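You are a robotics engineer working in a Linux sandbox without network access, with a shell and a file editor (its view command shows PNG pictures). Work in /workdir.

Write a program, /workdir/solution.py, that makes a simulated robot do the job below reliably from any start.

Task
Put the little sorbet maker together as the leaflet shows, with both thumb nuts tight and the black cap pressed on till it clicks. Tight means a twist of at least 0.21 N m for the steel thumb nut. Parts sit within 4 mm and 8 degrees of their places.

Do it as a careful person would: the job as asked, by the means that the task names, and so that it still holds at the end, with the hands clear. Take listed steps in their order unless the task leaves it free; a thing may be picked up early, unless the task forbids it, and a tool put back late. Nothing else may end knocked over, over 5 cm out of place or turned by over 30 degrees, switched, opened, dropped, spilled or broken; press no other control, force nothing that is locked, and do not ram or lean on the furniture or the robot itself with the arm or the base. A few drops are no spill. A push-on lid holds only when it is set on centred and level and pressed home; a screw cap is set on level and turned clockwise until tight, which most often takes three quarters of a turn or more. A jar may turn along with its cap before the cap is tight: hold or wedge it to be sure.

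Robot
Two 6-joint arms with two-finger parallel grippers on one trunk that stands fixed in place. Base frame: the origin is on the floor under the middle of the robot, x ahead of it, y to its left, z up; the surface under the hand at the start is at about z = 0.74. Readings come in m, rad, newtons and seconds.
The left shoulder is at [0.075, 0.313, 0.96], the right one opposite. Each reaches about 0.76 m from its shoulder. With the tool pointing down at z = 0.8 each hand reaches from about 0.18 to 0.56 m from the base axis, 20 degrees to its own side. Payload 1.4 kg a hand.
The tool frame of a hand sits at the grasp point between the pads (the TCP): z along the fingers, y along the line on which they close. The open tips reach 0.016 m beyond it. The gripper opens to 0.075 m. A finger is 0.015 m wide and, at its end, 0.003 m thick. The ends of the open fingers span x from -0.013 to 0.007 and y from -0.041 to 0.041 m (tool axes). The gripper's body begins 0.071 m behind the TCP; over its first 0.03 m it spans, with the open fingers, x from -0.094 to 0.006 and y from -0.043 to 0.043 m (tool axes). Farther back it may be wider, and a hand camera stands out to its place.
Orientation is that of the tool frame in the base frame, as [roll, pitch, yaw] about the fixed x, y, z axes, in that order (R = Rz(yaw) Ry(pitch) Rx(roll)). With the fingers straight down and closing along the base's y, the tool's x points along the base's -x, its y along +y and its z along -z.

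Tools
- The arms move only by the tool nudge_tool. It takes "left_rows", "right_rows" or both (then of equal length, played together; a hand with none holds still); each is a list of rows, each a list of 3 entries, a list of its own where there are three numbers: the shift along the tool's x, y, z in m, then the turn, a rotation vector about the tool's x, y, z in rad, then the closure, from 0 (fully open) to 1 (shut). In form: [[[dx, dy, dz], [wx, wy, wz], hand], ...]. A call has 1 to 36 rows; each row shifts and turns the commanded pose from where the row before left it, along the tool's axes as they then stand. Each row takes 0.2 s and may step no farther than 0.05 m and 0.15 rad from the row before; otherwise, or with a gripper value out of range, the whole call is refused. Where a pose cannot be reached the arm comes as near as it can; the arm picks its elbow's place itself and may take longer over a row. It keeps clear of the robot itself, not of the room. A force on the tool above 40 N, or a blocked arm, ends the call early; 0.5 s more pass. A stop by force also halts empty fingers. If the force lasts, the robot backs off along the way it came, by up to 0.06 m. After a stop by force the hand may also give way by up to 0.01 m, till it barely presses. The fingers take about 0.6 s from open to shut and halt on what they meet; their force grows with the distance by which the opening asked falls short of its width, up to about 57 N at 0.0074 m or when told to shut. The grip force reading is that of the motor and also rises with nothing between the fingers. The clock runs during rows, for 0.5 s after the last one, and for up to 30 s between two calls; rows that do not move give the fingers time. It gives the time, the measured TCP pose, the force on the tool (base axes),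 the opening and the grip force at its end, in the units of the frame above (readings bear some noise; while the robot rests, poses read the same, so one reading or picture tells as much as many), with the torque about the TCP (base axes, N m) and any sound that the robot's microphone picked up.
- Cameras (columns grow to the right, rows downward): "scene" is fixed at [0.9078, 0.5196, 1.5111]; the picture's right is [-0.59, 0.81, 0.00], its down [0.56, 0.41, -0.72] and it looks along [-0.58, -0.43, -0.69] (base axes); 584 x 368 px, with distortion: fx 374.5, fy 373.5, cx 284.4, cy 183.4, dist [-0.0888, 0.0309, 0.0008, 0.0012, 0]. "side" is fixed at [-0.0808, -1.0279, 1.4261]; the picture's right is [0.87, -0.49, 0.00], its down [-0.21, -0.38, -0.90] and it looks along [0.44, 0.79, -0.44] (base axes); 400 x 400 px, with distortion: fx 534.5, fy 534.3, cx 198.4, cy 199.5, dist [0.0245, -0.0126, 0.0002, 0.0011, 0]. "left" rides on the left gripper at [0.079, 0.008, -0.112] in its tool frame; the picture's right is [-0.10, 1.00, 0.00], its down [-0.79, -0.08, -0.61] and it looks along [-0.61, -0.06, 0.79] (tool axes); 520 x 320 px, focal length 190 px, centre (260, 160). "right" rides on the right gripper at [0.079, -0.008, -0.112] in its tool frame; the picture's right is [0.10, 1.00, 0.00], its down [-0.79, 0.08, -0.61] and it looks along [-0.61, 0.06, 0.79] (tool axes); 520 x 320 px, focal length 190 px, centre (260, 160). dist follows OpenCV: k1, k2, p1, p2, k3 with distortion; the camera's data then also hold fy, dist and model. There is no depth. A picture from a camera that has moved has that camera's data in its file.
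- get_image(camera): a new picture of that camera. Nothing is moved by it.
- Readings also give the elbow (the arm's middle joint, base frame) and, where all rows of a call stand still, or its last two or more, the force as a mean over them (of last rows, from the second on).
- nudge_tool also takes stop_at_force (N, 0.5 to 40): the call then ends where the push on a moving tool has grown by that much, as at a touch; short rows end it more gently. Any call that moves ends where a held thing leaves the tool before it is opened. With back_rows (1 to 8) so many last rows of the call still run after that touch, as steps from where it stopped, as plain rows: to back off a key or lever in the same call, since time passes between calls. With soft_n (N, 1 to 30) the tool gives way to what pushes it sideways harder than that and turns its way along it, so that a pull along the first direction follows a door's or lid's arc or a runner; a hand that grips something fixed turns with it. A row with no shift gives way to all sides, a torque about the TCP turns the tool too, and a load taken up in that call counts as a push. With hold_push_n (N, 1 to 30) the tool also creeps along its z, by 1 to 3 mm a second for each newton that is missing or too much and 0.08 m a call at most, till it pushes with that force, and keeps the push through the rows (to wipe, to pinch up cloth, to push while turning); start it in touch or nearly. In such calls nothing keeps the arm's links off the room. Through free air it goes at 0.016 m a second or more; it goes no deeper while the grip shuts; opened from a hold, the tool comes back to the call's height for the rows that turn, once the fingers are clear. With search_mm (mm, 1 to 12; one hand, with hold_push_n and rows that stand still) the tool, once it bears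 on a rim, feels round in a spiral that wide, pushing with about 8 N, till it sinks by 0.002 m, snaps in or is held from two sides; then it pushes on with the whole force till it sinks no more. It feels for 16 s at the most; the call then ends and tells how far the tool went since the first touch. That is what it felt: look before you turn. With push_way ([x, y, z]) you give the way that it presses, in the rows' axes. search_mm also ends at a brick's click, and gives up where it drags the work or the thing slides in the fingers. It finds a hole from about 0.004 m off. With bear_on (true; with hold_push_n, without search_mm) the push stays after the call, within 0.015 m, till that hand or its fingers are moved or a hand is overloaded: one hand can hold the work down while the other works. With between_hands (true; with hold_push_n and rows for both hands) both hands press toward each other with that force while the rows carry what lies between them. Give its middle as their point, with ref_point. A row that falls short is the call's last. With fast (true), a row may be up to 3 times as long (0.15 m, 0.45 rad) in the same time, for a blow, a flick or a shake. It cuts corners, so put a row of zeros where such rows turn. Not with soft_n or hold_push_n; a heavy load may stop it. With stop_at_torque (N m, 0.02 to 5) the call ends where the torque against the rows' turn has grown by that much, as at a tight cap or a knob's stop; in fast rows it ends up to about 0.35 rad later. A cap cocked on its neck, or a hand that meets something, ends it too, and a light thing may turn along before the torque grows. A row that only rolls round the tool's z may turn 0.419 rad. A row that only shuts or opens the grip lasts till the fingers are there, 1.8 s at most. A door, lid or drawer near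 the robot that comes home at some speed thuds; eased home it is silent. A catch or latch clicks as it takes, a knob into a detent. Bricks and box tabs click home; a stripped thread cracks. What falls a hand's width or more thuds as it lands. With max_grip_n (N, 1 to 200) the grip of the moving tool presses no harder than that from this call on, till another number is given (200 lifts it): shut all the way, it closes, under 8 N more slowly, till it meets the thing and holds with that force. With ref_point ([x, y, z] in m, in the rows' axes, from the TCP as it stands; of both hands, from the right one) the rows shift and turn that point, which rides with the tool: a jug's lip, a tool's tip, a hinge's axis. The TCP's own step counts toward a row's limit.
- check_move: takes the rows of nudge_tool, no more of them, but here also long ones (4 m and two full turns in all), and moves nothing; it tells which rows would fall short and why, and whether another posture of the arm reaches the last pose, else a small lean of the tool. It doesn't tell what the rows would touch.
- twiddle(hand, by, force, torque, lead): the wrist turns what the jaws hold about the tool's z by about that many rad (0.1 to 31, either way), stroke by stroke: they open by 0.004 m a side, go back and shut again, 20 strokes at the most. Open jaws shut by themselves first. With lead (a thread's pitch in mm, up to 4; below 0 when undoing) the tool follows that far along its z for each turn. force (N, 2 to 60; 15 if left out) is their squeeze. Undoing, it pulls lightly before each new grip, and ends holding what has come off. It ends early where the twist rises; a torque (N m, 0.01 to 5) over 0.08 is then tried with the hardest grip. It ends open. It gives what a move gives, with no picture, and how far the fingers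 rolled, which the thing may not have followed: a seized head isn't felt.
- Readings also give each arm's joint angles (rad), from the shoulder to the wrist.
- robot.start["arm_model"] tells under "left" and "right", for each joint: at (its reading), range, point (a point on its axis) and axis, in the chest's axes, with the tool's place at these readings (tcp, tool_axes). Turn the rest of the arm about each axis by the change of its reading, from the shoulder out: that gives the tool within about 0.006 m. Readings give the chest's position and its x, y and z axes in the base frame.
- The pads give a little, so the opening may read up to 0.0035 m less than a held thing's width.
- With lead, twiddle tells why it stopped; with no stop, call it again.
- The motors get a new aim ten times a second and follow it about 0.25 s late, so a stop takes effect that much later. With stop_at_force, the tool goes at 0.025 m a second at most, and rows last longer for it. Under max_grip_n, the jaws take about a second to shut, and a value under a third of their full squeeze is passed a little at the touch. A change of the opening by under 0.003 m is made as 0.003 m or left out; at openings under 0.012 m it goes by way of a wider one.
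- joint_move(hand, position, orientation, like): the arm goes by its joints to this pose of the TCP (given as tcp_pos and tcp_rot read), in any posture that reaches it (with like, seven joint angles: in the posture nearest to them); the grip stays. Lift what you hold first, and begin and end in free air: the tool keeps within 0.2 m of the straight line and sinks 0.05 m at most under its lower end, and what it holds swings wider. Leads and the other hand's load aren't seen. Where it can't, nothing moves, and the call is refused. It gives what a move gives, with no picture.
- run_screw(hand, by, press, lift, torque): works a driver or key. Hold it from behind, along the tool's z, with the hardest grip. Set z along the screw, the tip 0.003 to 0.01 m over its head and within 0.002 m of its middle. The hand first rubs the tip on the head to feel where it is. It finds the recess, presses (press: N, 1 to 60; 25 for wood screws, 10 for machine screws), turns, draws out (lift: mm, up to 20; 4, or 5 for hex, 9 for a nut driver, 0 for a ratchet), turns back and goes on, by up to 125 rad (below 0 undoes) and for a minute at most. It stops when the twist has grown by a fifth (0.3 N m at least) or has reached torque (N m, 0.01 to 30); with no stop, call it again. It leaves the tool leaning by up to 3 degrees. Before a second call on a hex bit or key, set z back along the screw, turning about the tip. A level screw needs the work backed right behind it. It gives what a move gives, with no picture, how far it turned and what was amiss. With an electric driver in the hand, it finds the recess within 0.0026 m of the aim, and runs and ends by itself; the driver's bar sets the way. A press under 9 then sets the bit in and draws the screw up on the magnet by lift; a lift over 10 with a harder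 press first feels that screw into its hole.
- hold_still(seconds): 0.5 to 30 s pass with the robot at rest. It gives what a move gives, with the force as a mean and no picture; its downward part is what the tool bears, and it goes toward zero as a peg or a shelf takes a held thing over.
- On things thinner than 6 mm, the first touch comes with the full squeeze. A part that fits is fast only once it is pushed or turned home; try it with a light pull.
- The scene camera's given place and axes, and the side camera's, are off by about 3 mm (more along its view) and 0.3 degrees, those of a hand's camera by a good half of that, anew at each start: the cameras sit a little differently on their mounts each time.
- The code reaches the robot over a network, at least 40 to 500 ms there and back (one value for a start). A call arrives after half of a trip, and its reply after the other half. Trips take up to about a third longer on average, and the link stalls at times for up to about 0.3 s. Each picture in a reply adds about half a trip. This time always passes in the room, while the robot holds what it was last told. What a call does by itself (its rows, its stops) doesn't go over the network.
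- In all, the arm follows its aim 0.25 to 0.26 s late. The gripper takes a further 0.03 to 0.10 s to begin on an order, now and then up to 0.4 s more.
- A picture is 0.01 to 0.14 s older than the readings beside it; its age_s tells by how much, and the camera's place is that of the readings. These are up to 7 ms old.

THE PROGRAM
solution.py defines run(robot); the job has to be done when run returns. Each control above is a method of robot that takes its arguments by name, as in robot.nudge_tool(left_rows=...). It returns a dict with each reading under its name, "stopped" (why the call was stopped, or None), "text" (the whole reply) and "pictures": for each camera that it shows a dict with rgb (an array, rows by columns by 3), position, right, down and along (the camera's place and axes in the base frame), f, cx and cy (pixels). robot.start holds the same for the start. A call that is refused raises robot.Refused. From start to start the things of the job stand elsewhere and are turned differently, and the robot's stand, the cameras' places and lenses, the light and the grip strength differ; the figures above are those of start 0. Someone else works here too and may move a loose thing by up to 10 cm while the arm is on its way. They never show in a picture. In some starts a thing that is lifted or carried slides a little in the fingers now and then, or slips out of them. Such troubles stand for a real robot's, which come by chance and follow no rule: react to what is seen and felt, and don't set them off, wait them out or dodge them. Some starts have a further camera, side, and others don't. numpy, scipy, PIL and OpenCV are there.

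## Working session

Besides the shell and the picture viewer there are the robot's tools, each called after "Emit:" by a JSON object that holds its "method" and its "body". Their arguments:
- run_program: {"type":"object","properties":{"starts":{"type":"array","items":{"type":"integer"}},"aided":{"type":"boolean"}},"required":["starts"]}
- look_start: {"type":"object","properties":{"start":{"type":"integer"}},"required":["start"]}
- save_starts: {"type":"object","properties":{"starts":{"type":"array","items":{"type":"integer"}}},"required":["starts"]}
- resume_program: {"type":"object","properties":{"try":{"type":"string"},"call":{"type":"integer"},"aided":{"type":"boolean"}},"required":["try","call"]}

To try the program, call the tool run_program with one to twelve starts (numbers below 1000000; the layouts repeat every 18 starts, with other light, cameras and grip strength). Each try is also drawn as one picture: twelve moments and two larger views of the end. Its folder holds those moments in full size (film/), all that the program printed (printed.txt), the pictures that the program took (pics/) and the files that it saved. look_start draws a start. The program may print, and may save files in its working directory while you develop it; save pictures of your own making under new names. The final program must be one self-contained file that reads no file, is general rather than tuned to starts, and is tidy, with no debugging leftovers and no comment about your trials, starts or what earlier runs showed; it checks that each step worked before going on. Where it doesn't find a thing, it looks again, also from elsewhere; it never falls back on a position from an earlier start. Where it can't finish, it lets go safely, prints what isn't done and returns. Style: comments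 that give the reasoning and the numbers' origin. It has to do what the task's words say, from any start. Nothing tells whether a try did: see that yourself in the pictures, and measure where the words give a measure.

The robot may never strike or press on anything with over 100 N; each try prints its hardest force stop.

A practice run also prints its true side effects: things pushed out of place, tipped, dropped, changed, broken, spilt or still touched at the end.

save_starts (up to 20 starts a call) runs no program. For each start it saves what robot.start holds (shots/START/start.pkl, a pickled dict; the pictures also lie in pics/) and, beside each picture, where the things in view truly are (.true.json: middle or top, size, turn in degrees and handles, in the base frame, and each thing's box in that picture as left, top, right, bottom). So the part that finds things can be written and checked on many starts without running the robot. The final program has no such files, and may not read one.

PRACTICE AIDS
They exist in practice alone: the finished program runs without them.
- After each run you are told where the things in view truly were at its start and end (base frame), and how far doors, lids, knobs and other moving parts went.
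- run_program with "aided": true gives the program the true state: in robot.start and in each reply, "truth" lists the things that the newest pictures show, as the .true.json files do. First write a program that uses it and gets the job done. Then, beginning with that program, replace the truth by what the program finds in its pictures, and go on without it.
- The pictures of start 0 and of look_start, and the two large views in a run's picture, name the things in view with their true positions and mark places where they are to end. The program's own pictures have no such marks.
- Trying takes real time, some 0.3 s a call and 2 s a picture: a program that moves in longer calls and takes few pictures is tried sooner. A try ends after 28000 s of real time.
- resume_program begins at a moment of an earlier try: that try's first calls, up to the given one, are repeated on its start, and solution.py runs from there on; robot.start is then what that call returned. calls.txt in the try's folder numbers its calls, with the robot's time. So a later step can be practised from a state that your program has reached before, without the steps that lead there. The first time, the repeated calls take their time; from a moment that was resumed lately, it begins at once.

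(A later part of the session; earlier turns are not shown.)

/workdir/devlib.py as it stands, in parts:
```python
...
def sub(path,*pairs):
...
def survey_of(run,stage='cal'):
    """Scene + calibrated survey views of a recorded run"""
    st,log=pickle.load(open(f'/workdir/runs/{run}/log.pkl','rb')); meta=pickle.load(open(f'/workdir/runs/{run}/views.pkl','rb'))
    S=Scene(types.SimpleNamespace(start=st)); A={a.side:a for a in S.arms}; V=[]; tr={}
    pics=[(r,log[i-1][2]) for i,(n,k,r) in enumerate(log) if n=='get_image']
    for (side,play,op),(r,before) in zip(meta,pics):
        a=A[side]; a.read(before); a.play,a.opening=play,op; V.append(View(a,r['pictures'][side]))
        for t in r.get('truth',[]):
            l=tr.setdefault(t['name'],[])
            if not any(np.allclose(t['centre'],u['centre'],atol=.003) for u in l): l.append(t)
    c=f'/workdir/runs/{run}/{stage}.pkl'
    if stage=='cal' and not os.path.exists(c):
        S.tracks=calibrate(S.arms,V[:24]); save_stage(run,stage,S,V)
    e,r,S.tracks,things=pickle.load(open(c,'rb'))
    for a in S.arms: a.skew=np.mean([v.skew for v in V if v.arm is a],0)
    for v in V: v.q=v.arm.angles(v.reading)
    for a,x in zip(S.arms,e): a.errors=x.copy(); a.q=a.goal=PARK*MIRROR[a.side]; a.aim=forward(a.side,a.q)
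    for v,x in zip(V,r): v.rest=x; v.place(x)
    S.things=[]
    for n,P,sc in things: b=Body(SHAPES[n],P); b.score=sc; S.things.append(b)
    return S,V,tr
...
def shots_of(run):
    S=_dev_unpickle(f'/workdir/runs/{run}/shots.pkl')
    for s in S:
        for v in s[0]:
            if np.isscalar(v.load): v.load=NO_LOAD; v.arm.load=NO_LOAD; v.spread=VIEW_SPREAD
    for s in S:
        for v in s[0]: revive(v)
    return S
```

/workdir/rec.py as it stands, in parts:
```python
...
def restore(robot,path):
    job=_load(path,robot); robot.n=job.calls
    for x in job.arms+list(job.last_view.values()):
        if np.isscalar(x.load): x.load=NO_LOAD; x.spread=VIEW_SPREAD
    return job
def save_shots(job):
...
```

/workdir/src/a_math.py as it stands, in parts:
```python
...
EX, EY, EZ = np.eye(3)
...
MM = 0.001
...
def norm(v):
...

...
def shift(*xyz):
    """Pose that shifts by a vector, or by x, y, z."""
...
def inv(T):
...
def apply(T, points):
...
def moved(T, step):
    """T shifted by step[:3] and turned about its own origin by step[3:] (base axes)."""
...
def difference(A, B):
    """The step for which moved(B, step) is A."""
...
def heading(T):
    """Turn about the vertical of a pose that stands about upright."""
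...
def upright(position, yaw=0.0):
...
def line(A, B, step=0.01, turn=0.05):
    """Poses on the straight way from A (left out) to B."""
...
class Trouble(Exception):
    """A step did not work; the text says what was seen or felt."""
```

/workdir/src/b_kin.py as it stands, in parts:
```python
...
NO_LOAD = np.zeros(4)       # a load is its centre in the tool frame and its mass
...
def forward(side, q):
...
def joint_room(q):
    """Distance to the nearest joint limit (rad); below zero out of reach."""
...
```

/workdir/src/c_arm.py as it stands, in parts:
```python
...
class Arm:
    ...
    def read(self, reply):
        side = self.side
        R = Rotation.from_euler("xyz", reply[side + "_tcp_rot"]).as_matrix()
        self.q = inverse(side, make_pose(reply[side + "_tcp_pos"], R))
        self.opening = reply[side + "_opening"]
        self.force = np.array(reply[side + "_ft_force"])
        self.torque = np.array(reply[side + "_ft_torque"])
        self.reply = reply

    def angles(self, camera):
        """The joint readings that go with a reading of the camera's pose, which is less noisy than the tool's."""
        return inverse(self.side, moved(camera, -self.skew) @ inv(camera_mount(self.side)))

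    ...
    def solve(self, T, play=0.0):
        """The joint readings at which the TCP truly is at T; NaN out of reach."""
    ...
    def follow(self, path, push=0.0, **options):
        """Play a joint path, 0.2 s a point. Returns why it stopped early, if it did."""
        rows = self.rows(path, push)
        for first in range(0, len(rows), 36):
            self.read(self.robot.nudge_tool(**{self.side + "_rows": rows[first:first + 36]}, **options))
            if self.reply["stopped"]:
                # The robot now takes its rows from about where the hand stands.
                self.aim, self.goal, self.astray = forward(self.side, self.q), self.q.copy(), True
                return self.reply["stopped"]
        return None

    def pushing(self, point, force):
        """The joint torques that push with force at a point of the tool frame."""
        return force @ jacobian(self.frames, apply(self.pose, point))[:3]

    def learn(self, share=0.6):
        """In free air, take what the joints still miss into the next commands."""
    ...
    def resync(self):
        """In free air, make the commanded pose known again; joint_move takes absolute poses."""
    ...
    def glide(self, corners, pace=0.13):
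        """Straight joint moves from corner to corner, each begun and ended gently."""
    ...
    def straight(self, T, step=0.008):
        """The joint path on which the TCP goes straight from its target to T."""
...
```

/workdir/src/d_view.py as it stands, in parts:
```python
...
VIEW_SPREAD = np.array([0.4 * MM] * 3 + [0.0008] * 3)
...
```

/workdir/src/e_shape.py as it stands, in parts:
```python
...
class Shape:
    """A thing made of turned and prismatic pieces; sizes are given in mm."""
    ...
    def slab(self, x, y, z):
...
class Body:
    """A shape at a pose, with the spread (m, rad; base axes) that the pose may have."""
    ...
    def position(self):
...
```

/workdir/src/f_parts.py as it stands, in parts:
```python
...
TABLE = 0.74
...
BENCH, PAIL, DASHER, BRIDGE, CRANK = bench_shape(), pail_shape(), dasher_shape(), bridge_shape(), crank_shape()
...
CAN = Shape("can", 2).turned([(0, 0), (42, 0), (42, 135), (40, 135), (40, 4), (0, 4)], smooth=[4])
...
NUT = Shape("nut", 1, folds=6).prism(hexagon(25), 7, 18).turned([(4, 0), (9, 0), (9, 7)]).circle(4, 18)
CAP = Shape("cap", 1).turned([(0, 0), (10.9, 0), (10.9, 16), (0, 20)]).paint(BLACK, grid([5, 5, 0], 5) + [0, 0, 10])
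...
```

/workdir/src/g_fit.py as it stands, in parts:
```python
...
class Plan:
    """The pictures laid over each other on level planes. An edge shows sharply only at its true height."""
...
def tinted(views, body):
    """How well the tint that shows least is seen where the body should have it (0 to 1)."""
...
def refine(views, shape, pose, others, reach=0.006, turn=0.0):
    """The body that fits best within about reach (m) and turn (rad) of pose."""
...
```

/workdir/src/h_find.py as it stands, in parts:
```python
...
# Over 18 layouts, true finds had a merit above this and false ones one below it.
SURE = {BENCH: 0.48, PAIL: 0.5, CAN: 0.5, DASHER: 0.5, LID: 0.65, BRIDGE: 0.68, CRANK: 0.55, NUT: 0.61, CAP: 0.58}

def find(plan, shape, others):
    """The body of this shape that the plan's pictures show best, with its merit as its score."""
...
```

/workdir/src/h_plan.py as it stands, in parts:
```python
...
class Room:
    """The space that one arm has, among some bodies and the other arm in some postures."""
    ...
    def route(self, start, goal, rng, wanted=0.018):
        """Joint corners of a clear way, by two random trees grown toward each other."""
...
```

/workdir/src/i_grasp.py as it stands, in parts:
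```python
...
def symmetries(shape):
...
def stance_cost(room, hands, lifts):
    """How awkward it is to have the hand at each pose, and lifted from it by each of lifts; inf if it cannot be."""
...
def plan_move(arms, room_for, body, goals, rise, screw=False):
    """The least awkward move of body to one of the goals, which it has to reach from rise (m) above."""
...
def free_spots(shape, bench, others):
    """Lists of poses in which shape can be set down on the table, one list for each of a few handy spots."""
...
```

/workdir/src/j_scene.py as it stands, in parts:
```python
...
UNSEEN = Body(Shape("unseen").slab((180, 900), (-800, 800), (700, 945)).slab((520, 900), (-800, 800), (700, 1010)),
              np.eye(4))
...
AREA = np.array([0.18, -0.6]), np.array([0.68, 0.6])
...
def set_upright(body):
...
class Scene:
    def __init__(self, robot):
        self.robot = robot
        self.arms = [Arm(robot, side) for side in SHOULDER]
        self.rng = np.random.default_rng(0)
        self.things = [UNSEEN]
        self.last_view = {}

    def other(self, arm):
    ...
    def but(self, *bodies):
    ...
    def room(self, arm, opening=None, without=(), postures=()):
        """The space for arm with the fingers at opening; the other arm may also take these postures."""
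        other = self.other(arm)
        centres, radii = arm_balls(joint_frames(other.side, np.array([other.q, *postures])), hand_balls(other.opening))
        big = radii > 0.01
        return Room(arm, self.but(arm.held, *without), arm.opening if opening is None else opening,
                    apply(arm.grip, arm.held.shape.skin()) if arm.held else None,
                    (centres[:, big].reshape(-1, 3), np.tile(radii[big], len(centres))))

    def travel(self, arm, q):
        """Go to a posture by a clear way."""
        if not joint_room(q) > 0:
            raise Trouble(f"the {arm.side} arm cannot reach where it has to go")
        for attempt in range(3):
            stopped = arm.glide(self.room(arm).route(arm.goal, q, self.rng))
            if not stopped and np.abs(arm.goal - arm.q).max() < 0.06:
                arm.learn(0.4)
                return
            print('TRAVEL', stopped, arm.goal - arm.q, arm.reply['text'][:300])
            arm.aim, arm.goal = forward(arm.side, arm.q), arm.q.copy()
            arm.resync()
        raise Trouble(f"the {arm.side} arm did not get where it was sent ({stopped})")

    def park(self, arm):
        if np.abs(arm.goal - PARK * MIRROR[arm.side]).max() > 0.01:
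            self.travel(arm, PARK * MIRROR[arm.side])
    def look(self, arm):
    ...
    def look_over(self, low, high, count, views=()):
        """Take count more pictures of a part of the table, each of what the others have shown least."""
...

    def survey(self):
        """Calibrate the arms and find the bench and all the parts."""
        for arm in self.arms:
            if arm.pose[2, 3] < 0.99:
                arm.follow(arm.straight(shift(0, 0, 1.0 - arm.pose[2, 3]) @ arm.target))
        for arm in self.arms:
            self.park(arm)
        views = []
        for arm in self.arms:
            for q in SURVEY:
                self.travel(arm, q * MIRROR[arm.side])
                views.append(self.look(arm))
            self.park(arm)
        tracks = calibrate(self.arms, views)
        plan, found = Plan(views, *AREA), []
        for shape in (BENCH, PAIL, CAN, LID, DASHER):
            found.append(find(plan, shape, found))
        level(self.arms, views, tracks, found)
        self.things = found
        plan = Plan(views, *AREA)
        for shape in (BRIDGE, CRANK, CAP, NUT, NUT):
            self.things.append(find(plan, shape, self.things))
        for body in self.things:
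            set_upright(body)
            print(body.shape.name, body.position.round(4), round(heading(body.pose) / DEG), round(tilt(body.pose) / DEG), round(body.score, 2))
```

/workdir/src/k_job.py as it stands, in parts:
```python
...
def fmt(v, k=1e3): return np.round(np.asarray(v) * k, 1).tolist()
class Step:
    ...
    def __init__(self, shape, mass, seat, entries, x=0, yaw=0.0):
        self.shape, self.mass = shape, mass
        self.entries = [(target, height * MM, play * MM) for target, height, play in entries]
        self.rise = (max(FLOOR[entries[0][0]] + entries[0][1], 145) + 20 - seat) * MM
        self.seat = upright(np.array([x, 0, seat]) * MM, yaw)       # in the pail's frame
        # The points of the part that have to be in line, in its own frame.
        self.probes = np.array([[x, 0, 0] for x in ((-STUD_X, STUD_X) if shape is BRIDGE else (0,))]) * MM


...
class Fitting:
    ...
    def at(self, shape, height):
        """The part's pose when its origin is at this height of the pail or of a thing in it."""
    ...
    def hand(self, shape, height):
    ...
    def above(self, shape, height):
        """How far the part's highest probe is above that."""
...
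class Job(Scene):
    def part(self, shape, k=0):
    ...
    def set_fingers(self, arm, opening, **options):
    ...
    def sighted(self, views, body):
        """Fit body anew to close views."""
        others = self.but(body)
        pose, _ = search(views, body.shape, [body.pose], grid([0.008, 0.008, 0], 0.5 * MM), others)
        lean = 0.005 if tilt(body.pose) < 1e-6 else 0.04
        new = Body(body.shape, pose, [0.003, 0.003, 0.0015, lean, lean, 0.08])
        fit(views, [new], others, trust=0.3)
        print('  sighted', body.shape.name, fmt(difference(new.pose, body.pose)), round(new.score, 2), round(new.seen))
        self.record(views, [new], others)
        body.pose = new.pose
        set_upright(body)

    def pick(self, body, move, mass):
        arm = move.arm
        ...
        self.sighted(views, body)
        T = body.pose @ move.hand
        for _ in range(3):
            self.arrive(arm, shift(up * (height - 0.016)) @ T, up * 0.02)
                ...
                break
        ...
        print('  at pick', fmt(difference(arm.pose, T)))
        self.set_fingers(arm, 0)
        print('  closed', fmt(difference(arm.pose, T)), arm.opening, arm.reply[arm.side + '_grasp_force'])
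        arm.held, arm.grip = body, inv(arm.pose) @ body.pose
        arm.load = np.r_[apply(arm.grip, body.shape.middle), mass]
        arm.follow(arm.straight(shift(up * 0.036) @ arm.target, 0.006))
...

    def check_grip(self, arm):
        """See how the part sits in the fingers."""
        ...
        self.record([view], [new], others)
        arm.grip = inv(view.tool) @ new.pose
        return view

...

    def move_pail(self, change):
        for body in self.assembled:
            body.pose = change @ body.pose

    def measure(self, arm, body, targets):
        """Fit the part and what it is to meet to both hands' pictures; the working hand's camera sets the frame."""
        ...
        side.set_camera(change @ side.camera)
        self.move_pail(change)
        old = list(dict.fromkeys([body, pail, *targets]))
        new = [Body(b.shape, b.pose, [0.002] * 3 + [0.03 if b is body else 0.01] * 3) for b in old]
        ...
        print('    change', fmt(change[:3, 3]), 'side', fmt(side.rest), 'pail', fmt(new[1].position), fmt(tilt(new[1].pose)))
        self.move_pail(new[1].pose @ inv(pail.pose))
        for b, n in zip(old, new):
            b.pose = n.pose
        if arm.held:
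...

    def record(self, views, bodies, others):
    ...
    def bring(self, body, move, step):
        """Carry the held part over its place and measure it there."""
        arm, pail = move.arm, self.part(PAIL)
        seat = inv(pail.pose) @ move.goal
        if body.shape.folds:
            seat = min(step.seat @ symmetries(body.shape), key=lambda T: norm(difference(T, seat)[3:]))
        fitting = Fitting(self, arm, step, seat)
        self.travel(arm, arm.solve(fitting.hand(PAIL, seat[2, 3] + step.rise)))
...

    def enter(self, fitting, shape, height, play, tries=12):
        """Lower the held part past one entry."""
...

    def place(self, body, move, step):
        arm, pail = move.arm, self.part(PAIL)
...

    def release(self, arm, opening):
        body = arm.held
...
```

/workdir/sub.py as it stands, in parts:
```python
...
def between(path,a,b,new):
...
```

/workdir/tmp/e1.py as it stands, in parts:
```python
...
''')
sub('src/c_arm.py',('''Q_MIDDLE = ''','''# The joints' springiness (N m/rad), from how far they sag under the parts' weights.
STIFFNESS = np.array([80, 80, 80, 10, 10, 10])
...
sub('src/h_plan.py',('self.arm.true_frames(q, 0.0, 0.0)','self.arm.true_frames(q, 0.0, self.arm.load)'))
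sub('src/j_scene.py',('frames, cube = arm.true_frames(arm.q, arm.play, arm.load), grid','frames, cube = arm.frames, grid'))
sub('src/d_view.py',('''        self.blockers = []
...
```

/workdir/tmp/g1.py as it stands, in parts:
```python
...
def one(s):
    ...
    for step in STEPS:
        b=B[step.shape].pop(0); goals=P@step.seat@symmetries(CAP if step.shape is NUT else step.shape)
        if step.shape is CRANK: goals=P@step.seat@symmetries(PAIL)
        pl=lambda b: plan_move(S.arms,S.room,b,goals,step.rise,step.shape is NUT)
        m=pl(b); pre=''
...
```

```bash
cd /workdir && python3 - <<'E'
from sub import *
sub('src/j_scene.py',
("        self.things = [UNSEEN]\n","        self.things = []\n        self.assembled = []         # the pail and what is in it or on it\n        self.hazards = [UNSEEN]     # where something may stand that has not been found\n"),
("Room(arm, self.but(arm.held, *without), arm.opening","Room(arm, self.but(arm.held, *without) + self.hazards, arm.opening"),
("        self.things = found\n","        self.things, self.hazards, self.assembled = found, [], [found[1]]\n"),
('''        for attempt in range(3):
            stopped = arm.glide(self.room(arm).route(arm.goal, q, self.rng))
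            if not stopped and np.abs(arm.goal - arm.q).max() < 0.06:
                arm.learn(0.4)
                return
            print('TRAVEL', stopped, arm.goal - arm.q, arm.reply['text'][:300])
            arm.aim, arm.goal = forward(arm.side, arm.q), arm.q.copy()
            arm.resync()
        raise''','''        for attempt in range(3):
            if arm.astray:
                arm.resync()
            stopped = arm.glide(self.room(arm).route(arm.goal, q, self.rng))
            if not stopped and np.abs(arm.goal - arm.q).max() < 0.06:
                arm.learn(0.4)
                return
            print('TRAVEL', stopped, arm.goal - arm.q, arm.reply['text'][:300])
            arm.lose_track()
            if arm.held:
                break
        raise'''),
('''    def survey(self):''','''    def shift_with(self, body, pose):
        """Give body a new pose; the pail takes all that is in it along."""
        change = pose @ inv(body.pose)
        for each in self.assembled if body.shape is PAIL else [body]:
            each.pose = change @ each.pose

    def locate(self, body):
        """Find a thing anew: where it was, then round there, then all over the table."""
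        group = self.assembled if body.shape is PAIL else [body]
        others, centre, views = self.but(*group), body.position[:2], []
        # Till it is found, the arms keep above all places that it may have been moved to.
        size = (0.1 + norm(body.shape.high[:2] - body.shape.low[:2]) / 2) / MM
        height = max(each.shape.high[2] + (each.position[2] - body.position[2]) for each in group) / MM
        self.hazards = [Body(Shape("hazard").slab((-size, size), (-size, size), (0, height)), shift(*centre, TABLE))]
        try:
            for reach, count in ((0.12, 4), (0.16, 4), (1.0, 12), (1.0, 12)):
                low, high = np.maximum(centre - reach, AREA[0]), np.minimum(centre + reach, AREA[1])
                views += self.look_over(low, high, count, views)
                found = refine(views, body.shape, body.pose, others, 0.012, 0.15)
                if found.score * min(1, 0.3 + tinted(views, found)) < SURE[body.shape]:
                    found = find(Plan(views, low, high), body.shape, others)
                print('  locate', body.shape.name, reach, None if found.pose is None else fmt(difference(found.pose, body.pose)), found.score)
                if found.score > SURE[body.shape]:
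                    set_upright(found)
                    twins = found.pose @ symmetries(body.shape)
                    self.shift_with(body, min(twins, key=lambda T: norm(difference(T, body.pose)[3:])))
                    body.score = found.score
                    return
        finally:
            self.hazards = []
        raise Trouble(f"the {body.shape.name} is nowhere to be seen")

    def survey(self):'''))
sub('src/c_arm.py',
('''                # The robot now takes its rows from about where the hand stands.
                self.aim, self.goal, self.astray = forward(self.side, self.q), self.q.copy(), True
''','''                self.lose_track()
'''),
('''    def pushing(''','''    def lose_track(self):
        """After a stop the robot takes its rows from about where the hand stands."""
        self.aim, self.goal, self.way, self.astray = forward(self.side, self.q), self.q.copy(), np.zeros(6), True

    def pushing('''),
("        self.reply = reply\n","        self.reply = reply\n        extra = [l for l in reply.get('text', '').split('\\n') if not l.startswith(('t:', 'left', 'right', 'chest'))]\n        if reply is not self.robot.start and (extra or reply['stopped']): print('   >>', reply['t'], reply['stopped'], extra, [k for k in reply if not k.startswith(('left', 'right', 'chest'))])\n"))
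sub('src/h_find.py',("SURE = {BENCH: 0.48, PAIL: 0.5, CAN: 0.5,","SURE = {BENCH: 0.48, PAIL: 0.5, CAN: 0.46,"))

sub('src/k_job.py',
('''    def move_pail(self, change):
        for body in self.assembled:
            body.pose = change @ body.pose

''',''),
("        self.move_pail(change)\n","        self.shift_with(pail, change @ pail.pose)\n"),
("        self.move_pail(new[1].pose @ inv(pail.pose))\n","        if new[1].score < 0.33:\n            self.record([own, side], new, others)\n            raise Trouble('the pail is not where it was', pail)\n        self.shift_with(pail, new[1].pose)\n"),
('''        self.record(views, [new], others)
        body.pose = new.pose
''','''        self.record(views, [new], others)
        if new.score < 0.42:
            raise Trouble(f"the {body.shape.name} is not where it was", body)
        body.pose = new.pose
'''),
('''                views.append(self.look(arm))
                break
''','''                views.append(self.look(arm))
                self.sighted(views, body)
                views[0].spread, T = 2.5 * VIEW_SPREAD, body.pose @ move.hand
                break
'''),
("        self.set_fingers(arm, 0)\n","        self.set_fingers(arm, 0, max_grip_n=30 if body.shape is CAP else 200)\n"),
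('''        arm.held, arm.grip = body, inv(arm.pose) @ body.pose
''','''        if abs(arm.opening - move.width + 0.001) > 0.004:
            raise Trouble(f"the fingers closed to {arm.opening / MM:.0f} mm on the {body.shape.name}", body)
        arm.held, arm.grip = body, inv(arm.pose) @ body.pose
'''),
("        arm, pail = move.arm, self.part(PAIL)\n        seat = inv(pail.pose) @ move.goal\n        if body.shape.folds:\n            seat = min(step.seat @ symmetries(body.shape), key=lambda T: norm(difference(T, seat)[3:]))\n",
 "        arm, pail = move.arm, self.part(PAIL)\n        seat = min(step.seats @ symmetries(body.shape)[:, None], key=None) if 0 else inv(move.pail) @ move.goal\n"),
("        self.seat = upright(np.array([x, 0, seat]) * MM, yaw)       # in the pail's frame\n",
 "        # All the right ways to sit, in the pail's frame; a nut may end at any heading.\n        self.seats = upright(np.array([x, 0, seat]) * MM, yaw) @ symmetries(PAIL if shape in (DASHER, BRIDGE, CRANK) else CAN)\n"),
)
sub('src/k_job.py',("        seat = min(step.seats @ symmetries(body.shape)[:, None], key=None) if 0 else inv(move.pail) @ move.goal\n","        seat = move.seat\n"))
between('src/k_job.py','    def place(self','    def release(','''    def choose(self, bodies, step):
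        """The part to take and the move that brings it to its seat; it may first have to be set down elsewhere."""
        pail = self.part(PAIL)

        def direct(body):
            move = plan_move(self.arms, self.room, body, pail.pose @ step.seats, step.rise, step.shape is NUT)
            move.body, move.seat = body, inv(pail.pose) @ move.goal if move.arm else None
            return move

        for arm in self.arms:
            self.park(arm)
        move = min(map(direct, bodies), key=lambda move: move.cost)
        if move.arm:
            return move
        for body in bodies:
            for poses in itertools.islice(free_spots(body.shape, self.part(BENCH), self.but(body)), 8):
                move, pose = plan_move(self.arms, self.room, body, poses, 0.03), body.pose
                if move.arm:
                    body.pose = move.goal
                    useful, body.pose = direct(body).arm, pose
                    if useful:
                        self.pick(body, move, step.mass)
                        self.set_down(move.arm, move.goal, move.opening)
                        return self.choose([body], step)
        raise Trouble(f"no way was found to take the {step.shape.name}")

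    def set_down(self, arm, pose, opening):
        """Put the held part on the table."""
        body = arm.held
        self.travel(arm, arm.solve(shift(0, 0, 0.03) @ pose @ inv(arm.grip)))
        self.check_grip(arm)
        arm.follow(arm.straight(shift(0, 0, -0.002) @ pose @ inv(arm.grip), 0.004))
        self.release(arm, opening)
        body.pose = pose
        self.sighted([self.look(arm)], body)

    def place(self, move, step):
        arm, body, pail = move.arm, move.body, self.part(PAIL)
        fitting = self.bring(body, move, step)
        for entry in step.entries:
            if not self.enter(fitting, *entry):
                raise Trouble(f"the {body.shape.name} does not go in")
        seat = fitting.seat
        if body.shape is NUT:
            self.screw(fitting, move)
        elif body.shape is CAP:
            self.press(fitting)
        else:
            arm.follow(arm.straight(fitting.hand(PAIL, seat[2, 3] - 0.003), 0.004))
        print('  seat', fmt(difference(arm.pose @ arm.grip, fitting.at(PAIL, seat[2, 3]))), fmt(arm.force, 1))
        self.release(arm, move.opening)
        self.measure(arm, body, fitting.targets)
        print('  released at', fmt(difference(body.pose, pail.pose @ seat)))
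        self.assembled.append(body)

    def press(self, fitting):
        """Push the held cap down, harder and harder, till it clicks."""
        arm = fitting.arm
        arm.follow(arm.straight(fitting.hand(PAIL, fitting.seat[2, 3]), 0.004))
        down = arm.pushing(arm.grip[:3, 3], -EZ)
        for force in range(3, 34, 3):
            stopped = arm.follow([arm.goal] * 3, np.outer(force - np.array([2, 1, 0]), down))
            print('  press', force, fmt(fitting.above(PAIL, fitting.seat[2, 3])), fmt(difference(arm.pose, arm.target)), fmt(arm.force, 1))
            if stopped or 'click' in arm.reply['text']:
                break
        arm.follow([arm.goal] * 4, np.outer(force * np.array([0.7, 0.4, 0.2, 0]), down))

    def recover(self, doubtful):
        """After a trouble: have the hands empty and up, and find what may have moved."""
        for arm in self.arms:
            body = arm.held
            if body:
                self.check_grip(arm)
                if body.score < 0.3:
                    arm.held, arm.load = None, NO_LOAD
                doubtful = [*doubtful, body]
            if not arm.held and arm.closure > 0.9:
                self.set_fingers(arm, arm.opening + 0.016)
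            top = max(apply(b.pose, b.shape.points)[:, 2].max() for b in self.assembled)
            low = apply(arm.pose @ arm.grip, body.shape.points)[:, 2].min() if arm.held else arm.pose[2, 3] - 0.02
            path = arm.solve(line(arm.target, shift(0, 0, max(top + 0.02 - low, 0.001)) @ arm.target), arm.play)
            arm.follow(list(itertools.takewhile(lambda q: joint_room(q) > 0.02, path)))
        if self.part(PAIL) in doubtful:
            self.locate(self.part(PAIL))
        for arm in self.arms:
            if arm.held:
                self.put_aside(arm)
        for body in dict.fromkeys(doubtful):
            if body.shape is not PAIL:
                self.locate(body)

    def put_aside(self, arm):
        body = arm.held
        self.park(self.other(arm))
        room = Room(arm, self.but(body), arm.opening + 0.016)
        for poses in free_spots(body.shape, self.part(BENCH), self.but(body)):
            costs = stance_cost(room, poses @ inv(arm.grip), [0.03 * EZ])
            if np.isfinite(costs.min()):
                return self.set_down(arm, poses[costs.argmin()], arm.opening + 0.016)
        raise Trouble(f"there is no room to set the {body.shape.name} down")

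    def do(self, step):
        for attempt in range(4):
            bodies = [body for body in self.things if body.shape is step.shape and body not in self.assembled]
            try:
                for body in bodies:
                    if body.score < SURE[body.shape]:
                        self.locate(body)
                move = self.choose(bodies, step)
                print(step.shape.name, move.arm.side, round(move.cost, 1), 't', move.arm.reply['t'])
                self.pick(move.body, move, step.mass)
                return self.place(move, step)
            except Trouble as trouble:
                print("Trouble:", trouble.args[0], 't', max(a.reply['t'] for a in self.arms))
                self.recover(trouble.args[1:])
        raise Trouble(f"the {step.shape.name} is not in its place")

''')
sub('src/k_job.py',("        arm.grip = inv(view.tool) @ new.pose\n        return view","        arm.grip, body.score = inv(view.tool) @ new.pose, new.score\n        return view"))
sub('rec.py',('''    for x in job.arms+list(job.last_view.values()):
        if np.isscalar(x.load): x.load=NO_LOAD; x.spread=VIEW_SPREAD
''',''))
sub('devlib.py',('''    for s in S:
        for v in s[0]:
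            if np.isscalar(v.load): v.load=NO_LOAD; v.arm.load=NO_LOAD; v.spread=VIEW_SPREAD
''',''),("    S.things=[]\n","    S.things=[]; S.hazards=[]\n"))
sub('tmp/g1.py',("goals=P@step.seat@symmetries(CAP if step.shape is NUT else step.shape)\n        if step.shape is CRANK: goals=P@step.seat@symmetries(PAIL)\n","goals=P@step.seats\n"))
E
sed -n 1,60p src/k_job.py
```

```text
# ----------------------------------------------------------------------------
# The job.
# ----------------------------------------------------------------------------
def fmt(v, k=1e3): return np.round(np.asarray(v) * k, 1).tolist()


class Step:
    """How a part goes in. Heights (mm) are those of the part's origin in the frame of what it meets."""

    def __init__(self, shape, mass, seat, entries, x=0, yaw=0.0):
        self.shape, self.mass = shape, mass
        self.entries = [(target, height * MM, play * MM) for target, height, play in entries]
        self.rise = (max(FLOOR[entries[0][0]] + entries[0][1], 145) + 20 - seat) * MM
        # All the right ways to sit, in the pail's frame; a nut may end at any heading.
        self.seats = upright(np.array([x, 0, seat]) * MM, yaw) @ symmetries(PAIL if shape in (DASHER, BRIDGE, CRANK) else CAN)
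        # The points of the part that have to be in line, in its own frame.
        self.probes = np.array([[x, 0, 0] for x in ((-STUD_X, STUD_X) if shape is BRIDGE else (0,))]) * MM


FLOOR = {PAIL: 0, CAN: 14, DASHER: 18}
# Each entry: what the part meets, at which height of that, and the play (mm) if it is so little that it needs care.
STEPS = [Step(CAN, 0.28, 14, [(PAIL, 30, 1.3)]),
         Step(DASHER, 0.15, 18, [(CAN, 135, 0)]),
         Step(LID, 0.16, 142, [(DASHER, 189, 0), (DASHER, 178, 0), (DASHER, 158, 0), (CAN, 135, 1.5)]),
         Step(BRIDGE, 0.42, 172, [(DASHER, 196, 0), (DASHER, 185, 0), (PAIL, STUD_TOP, 0.9), (DASHER, 165, 0)]),
         Step(NUT, 0.05, 184, [(PAIL, STUD_TOP, 0.6)], x=STUD_X),
         Step(NUT, 0.05, 184, [(PAIL, STUD_TOP, 0.6)], x=-STUD_X),
         Step(CRANK, 0.1, 184, [(DASHER, 196, 1.5), (DASHER, 185, 0.6)], yaw=90 * DEG),
         Step(CAP, 0.01, 203, [(DASHER, 196, 0.8)])]
HOVER = 4.5 * MM


def align(view, body, others, reach=0.012):
    """The shift across the line of sight that puts body's edges on those in the picture."""
    sight = unit(apply(body.pose, body.shape.middle) - view.camera[:3, 3])
    right = unit(np.cross(view.camera[:3, 1], sight))
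    pose, _ = search([view], body.shape, [body.pose], grid([reach] * 2, 0.7 * MM) @ [right, np.cross(sight, right)], others)
    return pose[:3, 3] - body.position


class Fitting:
    """A held part on its way to a seat (a pose in the pail's frame)."""

    def __init__(self, job, arm, step, seat):
        self.job, self.arm, self.step, self.seat = job, arm, step, seat
        self.targets = list(dict.fromkeys(job.part(shape) for shape, _, _ in step.entries))

    def at(self, shape, height):
        """The part's pose when its origin is at this height of the pail or of a thing in it."""
        pose = self.job.part(PAIL).pose @ self.seat
        pose[:3, 3] = apply(self.job.part(shape).pose, np.r_[self.seat[:2, 3], height])
        return pose

    def hand(self, shape, height):
        return self.at(shape, height) @ inv(self.arm.grip)

    def above(self, shape, height):
        """How far the part's highest probe is above that."""
        probes = self.step.probes
```

```bash
cd /workdir; ls; wc -l src/*.py
```

```text
__pycache__
ba0.py
base.py
build.sh
dev.py
devlib.py
fit0.py
kin.py
mont.py
pics
rec.py
runs
shots
solution.py
src
src_bak1
start0
sub.py
t1.py
t2.py
t3.py
t4.py
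t5.py
t6.py
t7.py
tmp
up.py
   105 src/a_math.py
    74 src/b_kin.py
   165 src/c_arm.py
   232 src/d_view.py
   198 src/e_shape.py
    84 src/f_parts.py
   211 src/g_fit.py
    67 src/h_find.py
   117 src/h_plan.py
   127 src/i_grasp.py
   198 src/j_scene.py
   419 src/k_job.py
  1997 total
```

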